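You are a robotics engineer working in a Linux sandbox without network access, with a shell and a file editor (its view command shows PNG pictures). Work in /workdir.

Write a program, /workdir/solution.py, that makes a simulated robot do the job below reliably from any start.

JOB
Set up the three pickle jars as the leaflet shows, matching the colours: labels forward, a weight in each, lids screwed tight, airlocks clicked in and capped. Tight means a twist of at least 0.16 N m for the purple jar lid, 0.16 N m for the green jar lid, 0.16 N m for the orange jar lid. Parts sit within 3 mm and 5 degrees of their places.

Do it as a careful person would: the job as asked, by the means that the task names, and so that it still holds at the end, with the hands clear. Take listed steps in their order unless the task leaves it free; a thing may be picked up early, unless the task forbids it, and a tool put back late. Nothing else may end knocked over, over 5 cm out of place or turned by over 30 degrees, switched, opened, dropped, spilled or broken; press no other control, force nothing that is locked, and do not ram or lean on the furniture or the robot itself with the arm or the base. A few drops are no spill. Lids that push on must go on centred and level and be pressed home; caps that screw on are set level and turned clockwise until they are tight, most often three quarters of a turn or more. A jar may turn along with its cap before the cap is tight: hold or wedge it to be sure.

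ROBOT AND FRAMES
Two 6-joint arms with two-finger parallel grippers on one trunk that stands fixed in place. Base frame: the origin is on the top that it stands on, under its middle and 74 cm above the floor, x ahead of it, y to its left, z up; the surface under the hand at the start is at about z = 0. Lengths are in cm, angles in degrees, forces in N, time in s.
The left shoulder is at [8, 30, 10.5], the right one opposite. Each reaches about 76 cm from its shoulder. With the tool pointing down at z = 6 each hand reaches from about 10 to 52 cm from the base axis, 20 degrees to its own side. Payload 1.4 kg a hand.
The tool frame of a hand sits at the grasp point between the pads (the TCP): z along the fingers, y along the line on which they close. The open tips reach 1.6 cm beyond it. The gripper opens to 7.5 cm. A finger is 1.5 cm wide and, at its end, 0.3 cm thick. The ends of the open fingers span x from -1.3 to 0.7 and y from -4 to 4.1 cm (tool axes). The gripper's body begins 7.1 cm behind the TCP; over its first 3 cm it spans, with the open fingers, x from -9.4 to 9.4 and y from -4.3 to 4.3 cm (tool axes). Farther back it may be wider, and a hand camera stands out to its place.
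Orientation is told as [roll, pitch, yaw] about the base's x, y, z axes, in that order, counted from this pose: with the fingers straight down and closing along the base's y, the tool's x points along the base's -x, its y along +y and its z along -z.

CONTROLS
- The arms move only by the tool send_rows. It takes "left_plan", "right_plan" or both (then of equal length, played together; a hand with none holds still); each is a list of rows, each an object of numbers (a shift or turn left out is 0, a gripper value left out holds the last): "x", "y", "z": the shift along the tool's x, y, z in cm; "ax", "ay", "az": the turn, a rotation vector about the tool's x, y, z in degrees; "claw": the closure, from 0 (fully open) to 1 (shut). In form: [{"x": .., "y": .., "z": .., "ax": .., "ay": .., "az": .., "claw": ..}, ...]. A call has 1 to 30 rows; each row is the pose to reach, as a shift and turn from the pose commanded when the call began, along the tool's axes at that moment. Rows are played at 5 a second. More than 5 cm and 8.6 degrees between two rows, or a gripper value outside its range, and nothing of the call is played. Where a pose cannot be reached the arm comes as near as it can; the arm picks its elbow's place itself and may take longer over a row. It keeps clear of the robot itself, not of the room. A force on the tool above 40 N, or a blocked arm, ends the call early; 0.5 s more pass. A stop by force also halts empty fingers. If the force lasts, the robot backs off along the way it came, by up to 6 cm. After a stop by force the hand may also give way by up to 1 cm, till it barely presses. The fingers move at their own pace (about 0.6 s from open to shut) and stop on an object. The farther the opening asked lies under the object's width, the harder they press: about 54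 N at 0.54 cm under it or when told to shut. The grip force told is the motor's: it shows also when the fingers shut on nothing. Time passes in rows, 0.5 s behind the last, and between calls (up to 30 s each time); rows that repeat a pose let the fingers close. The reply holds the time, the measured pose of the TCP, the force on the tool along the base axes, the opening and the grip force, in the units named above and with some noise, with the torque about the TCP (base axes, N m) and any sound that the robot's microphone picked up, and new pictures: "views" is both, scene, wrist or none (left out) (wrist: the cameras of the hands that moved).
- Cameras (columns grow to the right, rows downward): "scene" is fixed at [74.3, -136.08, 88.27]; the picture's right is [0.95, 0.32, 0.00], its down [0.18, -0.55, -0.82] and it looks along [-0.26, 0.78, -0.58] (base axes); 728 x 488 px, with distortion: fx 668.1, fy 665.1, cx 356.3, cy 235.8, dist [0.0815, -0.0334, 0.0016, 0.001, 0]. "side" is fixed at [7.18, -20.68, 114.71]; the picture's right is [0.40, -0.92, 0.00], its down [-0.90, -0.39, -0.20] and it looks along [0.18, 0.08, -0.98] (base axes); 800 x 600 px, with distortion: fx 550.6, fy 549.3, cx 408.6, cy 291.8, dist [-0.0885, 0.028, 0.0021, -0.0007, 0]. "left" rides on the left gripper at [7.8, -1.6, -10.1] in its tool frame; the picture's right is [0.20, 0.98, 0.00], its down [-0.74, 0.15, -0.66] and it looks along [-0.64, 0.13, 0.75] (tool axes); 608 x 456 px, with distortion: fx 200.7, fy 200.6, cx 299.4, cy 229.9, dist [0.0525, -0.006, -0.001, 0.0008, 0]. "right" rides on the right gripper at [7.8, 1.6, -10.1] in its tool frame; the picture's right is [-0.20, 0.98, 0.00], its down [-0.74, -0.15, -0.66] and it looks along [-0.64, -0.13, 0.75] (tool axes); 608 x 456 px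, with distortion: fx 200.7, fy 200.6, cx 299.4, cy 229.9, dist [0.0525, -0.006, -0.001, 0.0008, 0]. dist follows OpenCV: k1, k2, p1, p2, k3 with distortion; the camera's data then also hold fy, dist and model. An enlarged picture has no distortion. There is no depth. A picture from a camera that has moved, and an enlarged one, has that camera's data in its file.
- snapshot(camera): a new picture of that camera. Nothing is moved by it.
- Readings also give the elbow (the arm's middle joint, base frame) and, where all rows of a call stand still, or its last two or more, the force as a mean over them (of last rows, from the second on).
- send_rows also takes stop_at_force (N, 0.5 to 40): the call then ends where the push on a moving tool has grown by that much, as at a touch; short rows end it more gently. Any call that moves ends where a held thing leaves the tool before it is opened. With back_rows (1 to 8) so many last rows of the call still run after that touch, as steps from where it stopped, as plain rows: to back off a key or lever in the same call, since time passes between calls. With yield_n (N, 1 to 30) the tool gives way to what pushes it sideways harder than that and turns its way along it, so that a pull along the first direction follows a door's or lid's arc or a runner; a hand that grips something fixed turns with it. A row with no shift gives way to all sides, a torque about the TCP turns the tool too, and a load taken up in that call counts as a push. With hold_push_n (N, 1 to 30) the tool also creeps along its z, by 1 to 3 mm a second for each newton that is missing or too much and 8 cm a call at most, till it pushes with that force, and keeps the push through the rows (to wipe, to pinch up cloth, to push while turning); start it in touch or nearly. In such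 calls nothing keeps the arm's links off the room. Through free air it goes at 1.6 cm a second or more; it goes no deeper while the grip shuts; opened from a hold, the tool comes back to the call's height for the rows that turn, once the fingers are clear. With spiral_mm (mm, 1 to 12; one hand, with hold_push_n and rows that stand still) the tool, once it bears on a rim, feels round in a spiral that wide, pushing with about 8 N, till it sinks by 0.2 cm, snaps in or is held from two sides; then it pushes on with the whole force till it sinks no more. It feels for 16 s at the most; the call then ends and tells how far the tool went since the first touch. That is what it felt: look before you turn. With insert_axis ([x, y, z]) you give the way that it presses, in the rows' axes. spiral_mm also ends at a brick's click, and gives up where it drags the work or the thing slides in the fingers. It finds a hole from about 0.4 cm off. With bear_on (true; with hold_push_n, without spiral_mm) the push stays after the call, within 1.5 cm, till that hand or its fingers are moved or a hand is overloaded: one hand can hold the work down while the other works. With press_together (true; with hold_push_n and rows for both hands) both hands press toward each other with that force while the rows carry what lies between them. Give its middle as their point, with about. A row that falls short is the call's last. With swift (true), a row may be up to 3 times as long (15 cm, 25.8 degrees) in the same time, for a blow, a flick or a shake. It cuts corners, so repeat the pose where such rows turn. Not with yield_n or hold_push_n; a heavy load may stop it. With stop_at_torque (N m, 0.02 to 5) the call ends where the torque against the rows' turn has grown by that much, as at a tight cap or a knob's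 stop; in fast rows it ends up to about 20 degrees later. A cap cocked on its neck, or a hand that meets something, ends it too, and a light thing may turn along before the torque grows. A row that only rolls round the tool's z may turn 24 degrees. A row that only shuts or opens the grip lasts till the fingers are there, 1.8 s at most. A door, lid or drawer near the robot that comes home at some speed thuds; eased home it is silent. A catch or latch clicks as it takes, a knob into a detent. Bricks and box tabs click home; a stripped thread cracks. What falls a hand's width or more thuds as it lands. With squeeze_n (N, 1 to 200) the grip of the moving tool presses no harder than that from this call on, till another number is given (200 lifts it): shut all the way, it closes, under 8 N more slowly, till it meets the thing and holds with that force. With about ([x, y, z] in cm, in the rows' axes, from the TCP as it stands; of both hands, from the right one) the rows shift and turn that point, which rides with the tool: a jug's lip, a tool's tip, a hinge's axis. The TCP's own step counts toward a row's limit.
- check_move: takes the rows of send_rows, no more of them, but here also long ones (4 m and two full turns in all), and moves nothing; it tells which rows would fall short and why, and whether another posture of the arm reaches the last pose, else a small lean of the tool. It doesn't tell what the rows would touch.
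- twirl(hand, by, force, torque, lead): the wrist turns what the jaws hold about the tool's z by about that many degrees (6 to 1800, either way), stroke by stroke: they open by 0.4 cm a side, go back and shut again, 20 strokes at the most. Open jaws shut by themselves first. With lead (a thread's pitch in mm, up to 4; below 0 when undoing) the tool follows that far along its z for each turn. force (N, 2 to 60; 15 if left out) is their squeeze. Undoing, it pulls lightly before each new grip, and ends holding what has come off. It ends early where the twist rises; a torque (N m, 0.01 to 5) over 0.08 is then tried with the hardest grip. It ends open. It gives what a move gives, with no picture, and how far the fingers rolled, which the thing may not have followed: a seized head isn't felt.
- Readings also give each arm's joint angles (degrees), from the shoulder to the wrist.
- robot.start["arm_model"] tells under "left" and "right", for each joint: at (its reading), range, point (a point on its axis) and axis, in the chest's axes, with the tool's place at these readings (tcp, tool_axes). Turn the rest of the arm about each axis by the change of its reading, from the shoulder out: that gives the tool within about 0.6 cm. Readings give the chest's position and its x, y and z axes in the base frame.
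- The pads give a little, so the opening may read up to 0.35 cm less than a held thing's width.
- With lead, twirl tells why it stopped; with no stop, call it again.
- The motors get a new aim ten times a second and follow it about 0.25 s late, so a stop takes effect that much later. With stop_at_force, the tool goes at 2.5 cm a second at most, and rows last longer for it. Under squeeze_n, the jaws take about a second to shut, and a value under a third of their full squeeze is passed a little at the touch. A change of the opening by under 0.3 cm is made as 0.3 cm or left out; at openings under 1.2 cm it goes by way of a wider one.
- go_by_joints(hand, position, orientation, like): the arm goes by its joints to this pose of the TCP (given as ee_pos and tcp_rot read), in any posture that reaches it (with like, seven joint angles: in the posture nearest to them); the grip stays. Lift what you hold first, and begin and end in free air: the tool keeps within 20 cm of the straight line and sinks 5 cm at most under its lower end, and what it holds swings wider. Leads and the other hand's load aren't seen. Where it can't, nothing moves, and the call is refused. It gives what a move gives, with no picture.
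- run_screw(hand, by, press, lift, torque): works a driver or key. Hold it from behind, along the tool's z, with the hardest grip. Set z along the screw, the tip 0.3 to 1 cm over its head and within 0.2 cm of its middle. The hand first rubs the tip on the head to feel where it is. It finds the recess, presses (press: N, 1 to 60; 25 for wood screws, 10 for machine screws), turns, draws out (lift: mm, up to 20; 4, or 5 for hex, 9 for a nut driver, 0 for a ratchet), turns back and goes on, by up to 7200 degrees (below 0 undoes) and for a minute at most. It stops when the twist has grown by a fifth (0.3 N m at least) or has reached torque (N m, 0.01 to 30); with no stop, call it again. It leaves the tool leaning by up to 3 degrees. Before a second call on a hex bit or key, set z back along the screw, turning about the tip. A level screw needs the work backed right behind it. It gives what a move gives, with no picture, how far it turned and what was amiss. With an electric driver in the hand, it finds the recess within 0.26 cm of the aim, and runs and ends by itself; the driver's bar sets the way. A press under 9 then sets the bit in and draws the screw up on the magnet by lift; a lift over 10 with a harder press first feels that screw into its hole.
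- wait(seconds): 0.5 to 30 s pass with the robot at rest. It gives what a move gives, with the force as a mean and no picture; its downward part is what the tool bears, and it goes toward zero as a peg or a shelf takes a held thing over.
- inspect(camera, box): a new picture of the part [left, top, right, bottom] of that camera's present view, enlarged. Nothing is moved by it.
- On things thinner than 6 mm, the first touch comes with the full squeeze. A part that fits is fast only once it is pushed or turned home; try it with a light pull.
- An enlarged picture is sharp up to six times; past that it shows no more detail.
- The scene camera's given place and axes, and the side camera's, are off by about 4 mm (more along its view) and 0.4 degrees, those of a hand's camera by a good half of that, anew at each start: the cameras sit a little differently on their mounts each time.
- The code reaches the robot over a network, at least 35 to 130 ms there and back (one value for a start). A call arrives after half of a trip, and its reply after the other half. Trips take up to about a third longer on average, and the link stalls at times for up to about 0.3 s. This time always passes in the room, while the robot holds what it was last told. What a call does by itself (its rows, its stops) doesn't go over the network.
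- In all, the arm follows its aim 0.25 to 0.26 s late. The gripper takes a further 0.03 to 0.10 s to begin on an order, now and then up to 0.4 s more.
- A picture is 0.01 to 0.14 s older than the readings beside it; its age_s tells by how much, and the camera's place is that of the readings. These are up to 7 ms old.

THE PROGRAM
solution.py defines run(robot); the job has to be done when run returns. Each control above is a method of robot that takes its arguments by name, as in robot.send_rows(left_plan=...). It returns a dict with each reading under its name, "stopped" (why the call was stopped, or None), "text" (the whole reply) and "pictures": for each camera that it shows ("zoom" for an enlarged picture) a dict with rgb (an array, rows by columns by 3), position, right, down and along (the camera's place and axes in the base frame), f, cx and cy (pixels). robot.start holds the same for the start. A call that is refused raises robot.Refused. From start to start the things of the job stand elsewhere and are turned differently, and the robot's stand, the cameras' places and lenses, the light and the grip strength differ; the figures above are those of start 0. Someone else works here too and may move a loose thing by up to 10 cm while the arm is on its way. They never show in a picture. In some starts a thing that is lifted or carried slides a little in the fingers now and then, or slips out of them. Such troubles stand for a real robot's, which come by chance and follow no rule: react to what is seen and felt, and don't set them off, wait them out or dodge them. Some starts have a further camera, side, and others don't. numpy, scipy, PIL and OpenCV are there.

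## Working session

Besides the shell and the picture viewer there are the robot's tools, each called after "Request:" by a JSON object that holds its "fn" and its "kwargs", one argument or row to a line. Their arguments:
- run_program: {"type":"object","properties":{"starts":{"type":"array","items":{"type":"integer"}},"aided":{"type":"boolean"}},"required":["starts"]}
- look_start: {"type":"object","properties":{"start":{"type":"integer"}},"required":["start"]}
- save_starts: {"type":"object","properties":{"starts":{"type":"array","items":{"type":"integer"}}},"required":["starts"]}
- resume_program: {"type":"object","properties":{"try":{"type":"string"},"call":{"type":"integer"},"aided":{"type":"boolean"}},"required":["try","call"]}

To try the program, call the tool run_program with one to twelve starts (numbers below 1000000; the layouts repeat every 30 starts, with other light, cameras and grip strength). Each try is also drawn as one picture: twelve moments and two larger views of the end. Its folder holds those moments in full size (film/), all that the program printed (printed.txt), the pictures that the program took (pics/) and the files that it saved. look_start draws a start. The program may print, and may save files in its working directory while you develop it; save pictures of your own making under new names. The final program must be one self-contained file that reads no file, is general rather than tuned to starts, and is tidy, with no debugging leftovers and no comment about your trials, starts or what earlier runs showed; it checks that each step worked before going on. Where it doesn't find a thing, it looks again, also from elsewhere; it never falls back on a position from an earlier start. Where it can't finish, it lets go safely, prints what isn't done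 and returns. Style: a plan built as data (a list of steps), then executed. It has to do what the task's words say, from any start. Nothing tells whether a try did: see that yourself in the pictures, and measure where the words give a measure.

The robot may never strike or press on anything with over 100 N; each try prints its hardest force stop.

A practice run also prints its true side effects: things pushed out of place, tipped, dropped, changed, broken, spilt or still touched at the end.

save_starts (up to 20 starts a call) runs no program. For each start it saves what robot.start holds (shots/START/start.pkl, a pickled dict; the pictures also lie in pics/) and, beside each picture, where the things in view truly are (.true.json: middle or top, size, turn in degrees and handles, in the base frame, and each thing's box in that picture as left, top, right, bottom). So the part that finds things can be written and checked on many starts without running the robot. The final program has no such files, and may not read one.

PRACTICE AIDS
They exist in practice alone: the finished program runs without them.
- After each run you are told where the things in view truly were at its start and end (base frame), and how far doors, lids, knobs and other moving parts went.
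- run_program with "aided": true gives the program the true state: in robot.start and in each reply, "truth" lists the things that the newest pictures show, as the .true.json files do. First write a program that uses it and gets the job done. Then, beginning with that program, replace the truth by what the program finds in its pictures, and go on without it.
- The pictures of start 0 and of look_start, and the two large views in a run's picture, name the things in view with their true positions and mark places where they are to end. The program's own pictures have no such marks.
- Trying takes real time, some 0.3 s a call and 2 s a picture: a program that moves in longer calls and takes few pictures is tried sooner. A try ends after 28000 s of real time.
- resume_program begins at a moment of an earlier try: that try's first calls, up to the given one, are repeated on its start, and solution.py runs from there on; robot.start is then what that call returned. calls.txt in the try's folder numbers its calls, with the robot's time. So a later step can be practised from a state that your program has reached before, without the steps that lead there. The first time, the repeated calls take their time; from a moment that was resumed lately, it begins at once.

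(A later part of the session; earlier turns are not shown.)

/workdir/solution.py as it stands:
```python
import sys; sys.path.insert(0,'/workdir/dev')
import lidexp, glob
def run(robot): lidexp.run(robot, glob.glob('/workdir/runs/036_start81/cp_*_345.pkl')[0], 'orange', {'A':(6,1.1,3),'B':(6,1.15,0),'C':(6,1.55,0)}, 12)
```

```bash
cd /workdir; ls; ls src dev; wc -l src/*.py; cat dev/wrapper_full.py; cat dev/build.sh
```

```text
dev
pics
runs
shots
solution.py
src
src_028
src_029
src_031
src_035
src_036
start0
dev:
__pycache__
aid.py
aided.py
aimstat.py
aimtest.py
big.pkl
body.py
build.sh
common.py
dbg.py
dims.py
e1.py
e2.py
e3.py
e4.py
e5.py
errdata.pkl
errdata.py
errfit.py
errfit2.py
exp.py
full.py
harness.py
heldtest.py
jarfit.py
jars.py
jref.py
kin.py
lg.py
lg.sh
lidexp.py
mock.py
mockjob.py
mont.py
offc.py
offc2.py
offc3.py
pole.py
pole2.py
probe.py
prop.py
racks.pkl
refit.py
rt.py
sub.py
survey_dev.py
t1.py
t2.py
t3.py
t4.py
t5.py
t6.py
topv.py
vis.py
vw.py
walls.py
walls2.py
wdrift.py
wkick.py
wrapper_full.py
wref.py
yaws.pkl
yaws.py

src:
a_geometry.py
b_robot.py
c_things.py
d_vision.py
e_finding.py
f_arm.py
g_planning.py
h_bench.py
i_finder.py
j_handling.py
k_job.py
   176 src/a_geometry.py
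   110 src/b_robot.py
   122 src/c_things.py
   296 src/d_vision.py
   162 src/e_finding.py
   197 src/f_arm.py
   314 src/g_planning.py
   203 src/h_bench.py
   287 src/i_finder.py
   220 src/j_handling.py
   324 src/k_job.py
  2411 total
import sys, os; sys.path.insert(0,'/workdir/dev')
import full
def run(robot): full.run(robot, no_side=int(os.getcwd().split('start')[-1]) % 30 in (13, 22, 26, 15, 28))
#!/bin/bash
cd /workdir/src; cat [a-z]_*.py > /workdir/dev/jars.py
```

```bash
cd /workdir; bash dev/build.sh; cp dev/wrapper_full.py solution.py; cat solution.py; cat dev/full.py
```

```text
import sys, os; sys.path.insert(0,'/workdir/dev')
import full
def run(robot): full.run(robot, no_side=int(os.getcwd().split('start')[-1]) % 30 in (13, 22, 26, 15, 28))
"""Runs the built program with logging; the truth (aided) is used for the log only."""
from harness import *
import jars
from jars import *
def pack(view):
    v=View.__new__(View); v.__dict__.update(view.__dict__)
    v.image=cv2.imencode('.png',np.clip(view.image,0,255).round().astype(np.uint8))[1]; return v
def unpack(v):
    v.image=cv2.imdecode(v.image,1).astype(np.float32); return v
def instrument(P):
    os.makedirs('fits',exist_ok=True); rec=[]; of=jars.fit
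    def fit(view,thing,*a,**k):
        f=of(view,thing,*a,**k); rec.append((view,thing,f,a)); return f
    jars.fit=fit
    def note(tag,view,thing,f,start,ok,extra=''):
        t=P.true(thing) if thing.kind in NAMES_KINDS else None
        mid=place(f.pose)+f.pose[:3,2]*{'jar':4.7,'weight':1.225}.get(thing.kind,thing.shape.middle)
        P.say(f'  {tag}',thing,'ok' if ok else 'NO','q %.2f vis %.2f'%(f.quality,f.in_sight),np.array(f.by_piece) if tag=='identify' else '','moved',between(start,f.pose).round(1),'at',mid,'lean %.1f'%lean(f.pose),*(['err',mid-t['centre'],'tilt',t['tilt'],'yaw',t['yaw'],'%.0f'%bearing(f.pose[:3,2 if thing.kind=='airlock' else 0])] if t else []),extra)
        im=dbg.draw(view,thing,start,k=1,col=(255,0,0)); im=dbg.draw(view,thing,f.pose,im,k=1)
        fn=f'fits/{P.n:04d}_{tag}_{thing.kind}'; Image.fromarray(im).save(fn+'.jpg',quality=85)
        pickle.dump((pack(view),thing,start,f,t),open(fn+'.pkl','wb'))
    def wrap(cls,name,getthing):
        f0=getattr(cls,name)
        def g(s,*a,**k):
            rec.clear(); th=getthing(s,*a); start=None if th is None else (a[0].load if name=='measure_held' else th.pose).copy()
            r=f0(s,*a,**k)
            if name=='identify':
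                for kind in PARTS:
                    c=[x for x in rec if x[1].kind==kind]
                    if c:
                        b=best_of(x[2] for x in c); view,thing,_,aa=next(x for x in c if x[2] is b); thing=Thing(kind,thing.colour,b.pose)
                        note(name,view,thing,b,aa[0],r[0] is not None and r[0].kind==kind,'merit %.2f'%r[1])
            elif rec:
                b=best_of(x[2] for x in rec); note(name,rec[0][0],th,b,start,r is not None and r is not False,getattr(a[0],'name',getattr(a[0],'hand',''))+(f' labels {np.round(th.labels,1)}' if th.kind=='jar' else ''))
            return r
        setattr(cls,name,g)
    wrap(Job,'measure',lambda s,eye,th,*a:th); wrap(Job,'measure_held',lambda s,arm:arm.held); wrap(Job,'sight_rack',lambda s,arm:s.find('rack')[0]); wrap(Job,'identify',lambda s,*a:None)
    trace(P,Job,['survey','search','lay_out','pick','put_down','drag','clear_for','read_rack','check_stand','get_at','put_in','screw_lid','click_airlock','put_stand_back','calibrate','recover','set_upright','set_aside','lose','clear_hands'])
    osk=Job.sink
    def sink(s,arm,seat):
        r=osk(s,arm,seat); P.say('SINK',arm.held,r,place(arm.load)-place(seat)-SETTING[arm.held.kind][2]*Z); return r
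    Job.sink=sink
    ooc=Job.off_centre
    def off_centre(s,arm,w):
        r=ooc(s,arm,w); t=P.true(w); j=P.true(s.fitted('jar',w.pocket))
        P.say('OFF',r[1][:2],'true',(np.array(t['centre'])-j['centre'])[:2] if t and j else None); return r
    Job.off_centre=off_centre
    oa=Job.attempt
    def attempt(s,action):
        def act():
            try: return action()
            except (Trouble,P.Refused) as e: P.troubles.append(f'{P.n}: {e}'); raise
        s.step=getattr(s,'step',-3)+1; checkpoint(P,s,f'{s.step:02d}_{P.n}') if s.step>=0 else None
        P.say('cpu %.0f'%time.process_time()); return oa(s,act)
    Job.attempt=attempt; P.troubles=[]
    os_=Job.search
    def search(s):
        os_(s)
        for th in s.things:
            c=[t for t in P.all if NAMES.get(t['name'])==(th.kind,th.colour)]
            if c and th.kind!='leaflet':
                t=min(c,key=lambda t:norm(np.array(t['centre'])-th.middle)); e=norm((th.middle-t['centre'])[:2])
                if e>1.6: P.say('BAD',th,th.middle,t); P.troubles.append(f'{P.n}: BAD {th} {e:.1f}')
    Job.search=search
NAMES_KINDS=(*PARTS,'stand')
def finish(P):
    print('calls',P.n,'t',P.last_t,'cpu %.0f'%time.process_time(),'MB',__import__('resource').getrusage(0).ru_maxrss//1024,*P.troubles[:14],sep=' | ')
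def run(robot,no_side=False):
    if no_side: robot.start['pictures'].pop('side',None)
    P=Proxy(robot); instrument(P); oi=Job.__init__
    def init(s,r): oi(s,r); P.B=s
    Job.__init__=init
    try: jars.run(P)
    except Capped: print('CAPPED')
    finally: finish(P)
def resume(robot,path,upto=None):
    P,B,_=restore(robot,path); instrument(P); k=B.step; B.step-=1
    try: B.execute(B.plan()[k:upto])
    finally: finish(P)
```

Request:
{"fn": "run_program", "kwargs": {
  "starts": [66,70,73,82,83,86],
  "aided": true
}}

```text
start 66: the program ran to its end; ended at 506 s after 336 calls; force stops 0; side effects: pj stand was pushed out of place; pj stand is still touched; picture: runs/038_start66/film.png
truly, at the start (base frame, cm): jar of cabbage middle [30.0, -30.3, 4.7], turned 152.0 degrees; pickle weight middle [53.8, -9.2, 1.2], turned 142.0 degrees; airlock cap middle [40.8, -31.6, 0.8], turned 66.0 degrees; jar of beans middle [4.0, -9.4, 4.7], turned -150.0 degrees; pickle weight middle [38.8, -47.4, 1.2], turned 82.0 degrees; airlock cap middle [48.8, -45.7, 0.8], turned -129.0 degrees; jar of carrots middle [37.6, 22.9, 4.7], turned -30.0 degrees; pickle weight middle [80.3, -37.9, 1.2], turned 125.0 degrees; airlock cap middle [55.4, -20.7, 0.8], turned -87.0 degrees; purple jar lid middle [39.3, 0.1, 1.2], turned 151.0 degrees; purple airlock middle [60.6, -58.2, 1.5], turned -122.0 degrees; green jar lid middle [18.6, 20.9, 1.2], turned -70.0 degrees; green airlock middle [59.3, -43.0, 1.5], turned -32.0 degrees; orange jar lid middle [29.4, 4.3, 1.2], turned -2.0 degrees; orange airlock middle [62.9, -16.8, 1.5], turned 151.0 degrees; airlock stand middle [65.8, -33.9, 0.9], turned -45.0 degrees
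truly, at the end (base frame, cm): jar of cabbage middle [30.0, -30.3, 4.7], turned 152.0 degrees; pickle weight middle [53.8, -9.2, 1.2], turned 142.0 degrees; airlock cap middle [40.8, -31.6, 0.8], turned 66.0 degrees; jar of beans middle [4.0, -9.4, 4.7], turned -150.0 degrees; pickle weight middle [38.8, -47.4, 1.2], turned 82.0 degrees; airlock cap middle [48.8, -45.7, 0.8], turned -129.0 degrees; jar of carrots middle [32.6, 21.0, 4.7], turned -30.0 degrees; pickle weight middle [20.2, 0.2, 1.2], turned -166.0 degrees; airlock cap middle [55.4, -20.7, 0.8], turned -87.0 degrees; purple jar lid middle [39.3, 0.1, 1.2], turned 151.0 degrees; green jar lid middle [18.6, 20.9, 1.2], turned -70.0 degrees; green airlock middle [59.3, -43.0, 1.5], turned -32.0 degrees; orange jar lid middle [29.4, 4.3, 1.2], turned -2.0 degrees; orange airlock middle [62.9, -16.8, 1.5], turned 151.0 degrees; airlock stand middle [26.7, -37.4, 19.4], turned -18.0 degrees
Stopped, because the stand is out of reach. Not done:
- put the airlock stand back
- stand the orange jar in its pocket, label forward
- stand the green jar in its pocket, label forward
- stand the purple jar in its pocket, label forward
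- put a weight in the orange jar
- put a weight in the green jar
- put a weight in the purple jar
- screw the orange lid on
- screw the green lid on
- screw the purple lid on
- click the orange airlock in
- click the green airlock in
- click the purple airlock in
- cap the orange airlock
- cap the green airlock
- cap the purple airlock
- see that the airlock stand is at its place
- take the hands away
The job is not finished.
calls | 336 | t | 506.2 | cpu 158 | MB | 485 | 89: the right hand is held back | 264: the stand has slipped out of the fingers | 271: BAD stand 10.6 | 273: the stand is out of reach | 279: BAD stand 11.6 | 281: the stand is out of reach | 287: BAD stand 11.8 | 289: the stand is out of reach | 295: BAD stand 11.8 | 297: the stand is out of reach | 303: BAD stand 11.8 | 305: the stand is out of reach | 310: BAD stand 12.3 | 312: the stand is out of reach

start 70: the program ran to its end; ended at 1442 s after 951 calls; force stops 0; side effects: none; picture: runs/038_start70/film.png
truly, at the start (base frame, cm): jar of cabbage middle [7.2, -12.0, 4.7], turned 133.0 degrees; pickle weight middle [68.7, -50.2, 1.2], turned -141.0 degrees; airlock cap middle [31.5, -22.0, 0.8], turned 4.0 degrees; jar of beans middle [17.1, -2.4, 4.7], turned 67.0 degrees; pickle weight middle [45.7, -54.3, 1.2], turned -77.0 degrees; airlock cap middle [68.0, -27.6, 0.8], turned 47.0 degrees; jar of carrots middle [19.8, -18.7, 4.7], turned -179.0 degrees; pickle weight middle [64.7, -44.1, 1.2], turned 90.0 degrees; airlock cap middle [59.1, -19.2, 0.8], turned 171.0 degrees; purple jar lid middle [48.1, -6.3, 1.2], turned -50.0 degrees; purple airlock middle [41.2, -43.7, 1.5], turned -143.0 degrees; green jar lid middle [29.0, 2.9, 1.2], turned -10.0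 degrees; green airlock middle [54.9, -29.5, 1.5], turned -54.0 degrees; orange jar lid middle [33.0, 16.7, 1.2], turned -74.0 degrees; orange airlock middle [59.0, -38.2, 1.5], turned 111.0 degrees; airlock stand middle [65.8, -33.9, 0.9], turned -45.0 degrees
truly, at the end (base frame, cm): jar of cabbage middle [33.2, -9.3, 5.5], turned -45.0 degrees; pickle weight middle [33.3, -9.2, 8.4], turned -86.0 degrees; airlock cap middle [47.4, -23.3, 16.5], turned -11.0 degrees; jar of beans middle [40.3, -16.3, 5.5], turned -45.0 degrees; pickle weight middle [47.4, -23.3, 8.4], turned -32.0 degrees; airlock cap middle [33.3, -9.2, 16.5], turned 51.0 degrees; jar of carrots middle [47.4, -23.3, 5.5], turned -45.0 degrees; pickle weight middle [40.6, -16.1, 8.4], turned 125.0 degrees; airlock cap middle [40.3, -16.2, 16.5], turned -166.0 degrees; purple jar lid middle [33.2, -9.2, 10.0], turned -4.0 degrees; purple airlock middle [33.2, -9.2, 13.7], turned 157.0 degrees; green jar lid middle [40.3, -16.3, 10.0], turned -35.0 degrees; green airlock middle [40.3, -16.3, 13.7], turned -150.0 degrees; orange jar lid middle [47.4, -23.3, 10.0], turned -129.0 degrees; orange airlock middle [47.4, -23.3, 13.7], turned -164.0 degrees; airlock stand middle [65.8, -33.9, 0.9], turned -45.0 degrees
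The three jars are set up.
calls | 951 | t | 1441.0 | cpu 212 | MB | 489 | 852: the cap is no longer where it was

start 73: the program ran to its end; ended at 1673 s after 1085 calls; force stops 0; side effects: none; picture: runs/038_start73/film.png
truly, at the start (base frame, cm): jar of cabbage middle [15.9, 3.7, 4.7], turned -156.0 degrees; pickle weight middle [71.2, -13.6, 1.2], turned 107.0 degrees; airlock cap middle [60.9, -43.5, 0.8], turned -119.0 degrees; jar of beans middle [13.4, 16.9, 4.7], turned 67.0 degrees; airlock cap middle [39.6, -41.0, 0.8], turned 69.0 degrees; jar of carrots middle [3.6, -10.4, 4.7], turned -162.0 degrees; pickle weight middle [45.5, -34.9, 1.2], turned -150.0 degrees; airlock cap middle [32.7, -26.9, 0.8], turned -53.0 degrees; purple jar lid middle [22.8, 12.1, 1.2], turned -137.0 degrees; purple airlock middle [61.9, -17.5, 1.5], turned 0.0 degrees; green jar lid middle [-1.2, 14.8, 1.2], turned -92.0 degrees; green airlock middle [37.3, -31.0, 1.5], turned 134.0 degrees; orange jar lid middle [34.2, 7.9, 1.2], turned 169.0 degrees; orange airlock middle [47.7, -9.1, 1.5], turned -35.0 degrees; leaflet middle [50.2, 22.7, 13.3], turned -34.0 degrees; airlock stand middle [58.7, -26.9, 0.9], turned -45.0 degrees
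truly, at the end (base frame, cm): jar of cabbage middle [26.1, -2.0, 5.5], turned -45.0 degrees; pickle weight middle [33.2, -9.1, 8.4], turned 131.0 degrees; airlock cap middle [33.2, -9.1, 16.5], turned -64.0 degrees; jar of beans middle [33.2, -9.2, 5.5], turned -46.0 degrees; pickle weight middle [26.2, -1.9, 8.4], turned 17.0 degrees; airlock cap middle [40.2, -16.3, 16.5], turned 114.0 degrees; jar of carrots middle [40.3, -16.3, 5.5], turned -43.0 degrees; pickle weight middle [40.4, -16.3, 8.4], turned -114.0 degrees; airlock cap middle [26.1, -2.1, 16.5], turned 1.0 degrees; purple jar lid middle [26.1, -2.0, 10.0], turned -152.0 degrees; purple airlock middle [26.1, -2.0, 13.7], turned 113.0 degrees; green jar lid middle [33.2, -9.2, 10.0], turned -88.0 degrees; green airlock middle [33.2, -9.2, 13.7], turned -106.0 degrees; orange jar lid middle [40.3, -16.3, 10.0], turned 155.0 degrees; orange airlock middle [40.3, -16.3, 13.7], turned 166.0 degrees; leaflet middle [50.2, 22.7, 13.3], turned -34.0 degrees
The three jars are set up.
calls | 1085 | t | 1671.8 | cpu 255 | MB | 474 | 124: BAD weight 1.7 | 148: the orange jar has slipped out of the fingers | 234: the purple jar has slipped out of the fingers

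start 82: the program ran to its end; ended at 1620 s after 1054 calls; force stops 0; side effects: none; picture: runs/038_start82/film.png
truly, at the start (base frame, cm): jar of cabbage middle [14.2, -12.7, 4.7], turned 63.0 degrees; pickle weight middle [56.6, -19.9, 1.2], turned -35.0 degrees; airlock cap middle [47.5, -4.6, 0.8], turned 80.0 degrees; jar of beans middle [28.6, 16.7, 4.7], turned 95.0 degrees; pickle weight middle [26.5, -33.4, 1.2], turned -110.0 degrees; airlock cap middle [65.3, -49.8, 0.8], turned 100.0 degrees; jar of carrots middle [30.0, 3.7, 4.7], turned 140.0 degrees; pickle weight middle [70.5, -25.2, 1.2], turned 129.0 degrees; airlock cap middle [55.8, -50.5, 0.8], turned 150.0 degrees; purple jar lid middle [25.0, -23.5, 1.2], turned -78.0 degrees; purple airlock middle [66.5, -21.0, 1.5], turned -78.0 degrees; green jar lid middle [19.0, 1.8, 1.2], turned 155.0 degrees; green airlock middle [51.0, -33.4, 1.5], turned 106.0 degrees; orange jar lid middle [41.1, 1.9, 1.2], turned -62.0 degrees; orange airlock middle [57.3, -12.5, 1.5], turned 43.0 degrees; airlock stand middle [65.8, -33.9, 0.9], turned -45.0 degrees
truly, at the end (base frame, cm): jar of cabbage middle [33.2, -9.2, 5.5], turned -46.0 degrees; pickle weight middle [40.3, -16.1, 8.4], turned 30.0 degrees; airlock cap middle [47.4, -23.4, 16.5], turned 95.0 degrees; jar of beans middle [40.3, -16.3, 5.5], turned -46.0 degrees; pickle weight middle [47.4, -23.4, 8.4], turned -86.0 degrees; airlock cap middle [33.2, -9.2, 16.5], turned 156.0 degrees; jar of carrots middle [47.3, -23.3, 5.5], turned -46.0 degrees; pickle weight middle [33.4, -9.0, 8.4], turned 173.0 degrees; airlock cap middle [40.3, -16.3, 16.5], turned -165.0 degrees; purple jar lid middle [33.2,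 -9.2, 10.0], turned -54.0 degrees; purple airlock middle [33.2, -9.2, 13.7], turned 151.0 degrees; green jar lid middle [40.3, -16.3, 10.0], turned 109.0 degrees; green airlock middle [40.3, -16.3, 13.7], turned 115.0 degrees; orange jar lid middle [47.3, -23.3, 10.0], turned -88.0 degrees; orange airlock middle [47.3, -23.3, 13.7], turned -176.0 degrees; airlock stand middle [65.8, -33.9, 0.9], turned -45.0 degrees
The three jars are set up.
calls | 1054 | t | 1619.7 | cpu 208 | MB | 498

start 83: the program ran to its end; ended at 1380 s after 884 calls; force stops 0; side effects: none; picture: runs/038_start83/film.png
truly, at the start (base frame, cm): jar of cabbage middle [21.0, -16.1, 4.7], turned -154.0 degrees; pickle weight middle [77.8, -23.3, 1.2], turned -175.0 degrees; airlock cap middle [37.7, -55.5, 0.8], turned 102.0 degrees; jar of beans middle [12.7, -10.7, 4.7], turned 69.0 degrees; pickle weight middle [35.3, -28.8, 1.2], turned 75.0 degrees; airlock cap middle [54.7, -33.1, 0.8], turned 90.0 degrees; jar of carrots middle [42.3, -2.2, 4.7], turned 49.0 degrees; pickle weight middle [54.0, -41.9, 1.2], turned -154.0 degrees; airlock cap middle [43.1, -51.0, 0.8], turned 107.0 degrees; purple jar lid middle [15.9, 3.5, 1.2], turned 42.0 degrees; purple airlock middle [55.6, -20.6, 1.5], turned -77.0 degrees; green jar lid middle [14.9, 22.2, 1.2], turned 24.0 degrees; green airlock middle [42.3, -38.2, 1.5], turned 98.0 degrees; orange jar lid middle [20.5, 12.2, 1.2], turned -49.0 degrees; orange airlock middle [59.4, -57.1, 1.5], turned -108.0 degrees; leaflet middle [64.3, 11.3, 13.3], turned -43.0 degrees
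truly, at the end (base frame, cm): jar of cabbage middle [33.2, -9.2, 5.5], turned -45.0 degrees; pickle weight middle [47.3, -23.5, 8.4], turned -160.0 degrees; airlock cap middle [37.7, -55.5, 0.8], turned 102.0 degrees; jar of beans middle [40.3, -16.3, 5.5], turned -44.0 degrees; pickle weight middle [33.1, -9.4, 8.4], turned 111.0 degrees; airlock cap middle [54.7, -33.1, 0.8], turned 90.0 degrees; jar of carrots middle [47.4, -23.3, 5.5], turned -45.0 degrees; pickle weight middle [40.4, -16.4, 8.4], turned -119.0 degrees; airlock cap middle [43.1, -51.0, 0.8], turned 107.0 degrees; purple jar lid middle [15.9, 3.5, 1.2], turned 42.0 degrees; purple airlock middle [19.4, -40.0, 1.5], turned -180.0 degrees; green jar lid middle [39.5, -16.5, 10.8], turned -72.0 degrees; green airlock middle [42.3, -38.2, 1.5], turned 98.0 degrees; orange jar lid middle [47.4, -23.3, 10.0], turned -104.0 degrees; orange airlock middle [27.4, -32.0, 1.5], turned -179.0 degrees; airlock stand middle [65.8, -33.9, 0.9], turned -45.0 degrees
Stopped, because not found: green lid. Not done:
- screw the green lid on
- screw the purple lid on
- click the orange airlock in
- click the green airlock in
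- click the purple airlock in
- cap the orange airlock
- cap the green airlock
- cap the purple airlock
- see that the airlock stand is at its place
- take the hands away
The job is not finished.
calls | 884 | t | 1380.3 | cpu 286 | MB | 488 | 641: the green lid is no longer where it was

start 86: the program ran to its end; ended at 1458 s after 920 calls; force stops 0; side effects: none; picture: runs/038_start86/film.png
truly, at the start (base frame, cm): jar of cabbage middle [18.9, -19.9, 4.7], turned -175.0 degrees; pickle weight middle [16.1, -50.4, 1.2], turned -57.0 degrees; airlock cap middle [21.3, -32.5, 0.8], turned 121.0 degrees; jar of beans middle [44.3, 22.9, 4.7], turned 11.0 degrees; pickle weight middle [45.4, -32.6, 1.2], turned -162.0 degrees; airlock cap middle [49.7, -65.0, 0.8], turned -126.0 degrees; jar of carrots middle [17.5, -5.6, 4.7], turned 58.0 degrees; pickle weight middle [18.2, -40.9, 1.2], turned 87.0 degrees; airlock cap middle [50.1, -52.8, 0.8], turned 11.0 degrees; purple jar lid middle [45.2, -13.3, 1.2], turned 48.0 degrees; purple airlock middle [30.0, -49.2, 1.5], turned -18.0 degrees; green jar lid middle [39.1, 5.9, 1.2], turned -176.0 degrees; green airlock middle [14.8, -68.9, 1.5], turned 73.0 degrees; orange jar lid middle [27.5, 4.6, 1.2], turned -119.0 degrees; orange airlock middle [25.7, -71.3, 1.5], turned 106.0 degrees; airlock stand middle [37.5, -55.5, 0.9], turned -90.0 degrees
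truly, at the end (base frame, cm): jar of cabbage middle [32.0, -15.0, 5.5], turned -91.0 degrees; pickle weight middle [32.0, -15.1, 8.4], turned 33.0 degrees; airlock cap middle [31.9, -34.9, 16.5], turned -149.0 degrees; jar of beans middle [32.0, -25.0, 5.5], turned -90.0 degrees; pickle weight middle [31.9, -35.0, 8.4], turned -123.0 degrees; airlock cap middle [31.9, -25.0, 16.5], turned -74.0 degrees; jar of carrots middle [32.0, -34.9, 5.5], turned -90.0 degrees; pickle weight middle [31.9, -25.1, 8.4], turned 58.0 degrees; airlock cap middle [32.0, -14.9, 16.5], turned 70.0 degrees; purple jar lid middle [32.0, -15.0, 10.0], turned 28.0 degrees; purple airlock middle [32.0, -15.0, 13.7], turned 165.0 degrees; green jar lid middle [32.0, -25.0, 10.0], turned 144.0 degrees; green airlock middle [32.0, -25.0, 13.7], turned 140.0 degrees; orange jar lid middle [32.0, -34.9, 10.0], turned 171.0 degrees; orange airlock middle [32.0, -34.9, 13.7], turned -145.0 degrees; airlock stand middle [37.5, -55.5, 0.9], turned -90.0 degrees
The three jars are set up.
calls | 920 | t | 1456.9 | cpu 209 | MB | 538 | 19: the rack and the leaflet are not both in sight | 40: the rack and the leaflet are not both in sight
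```

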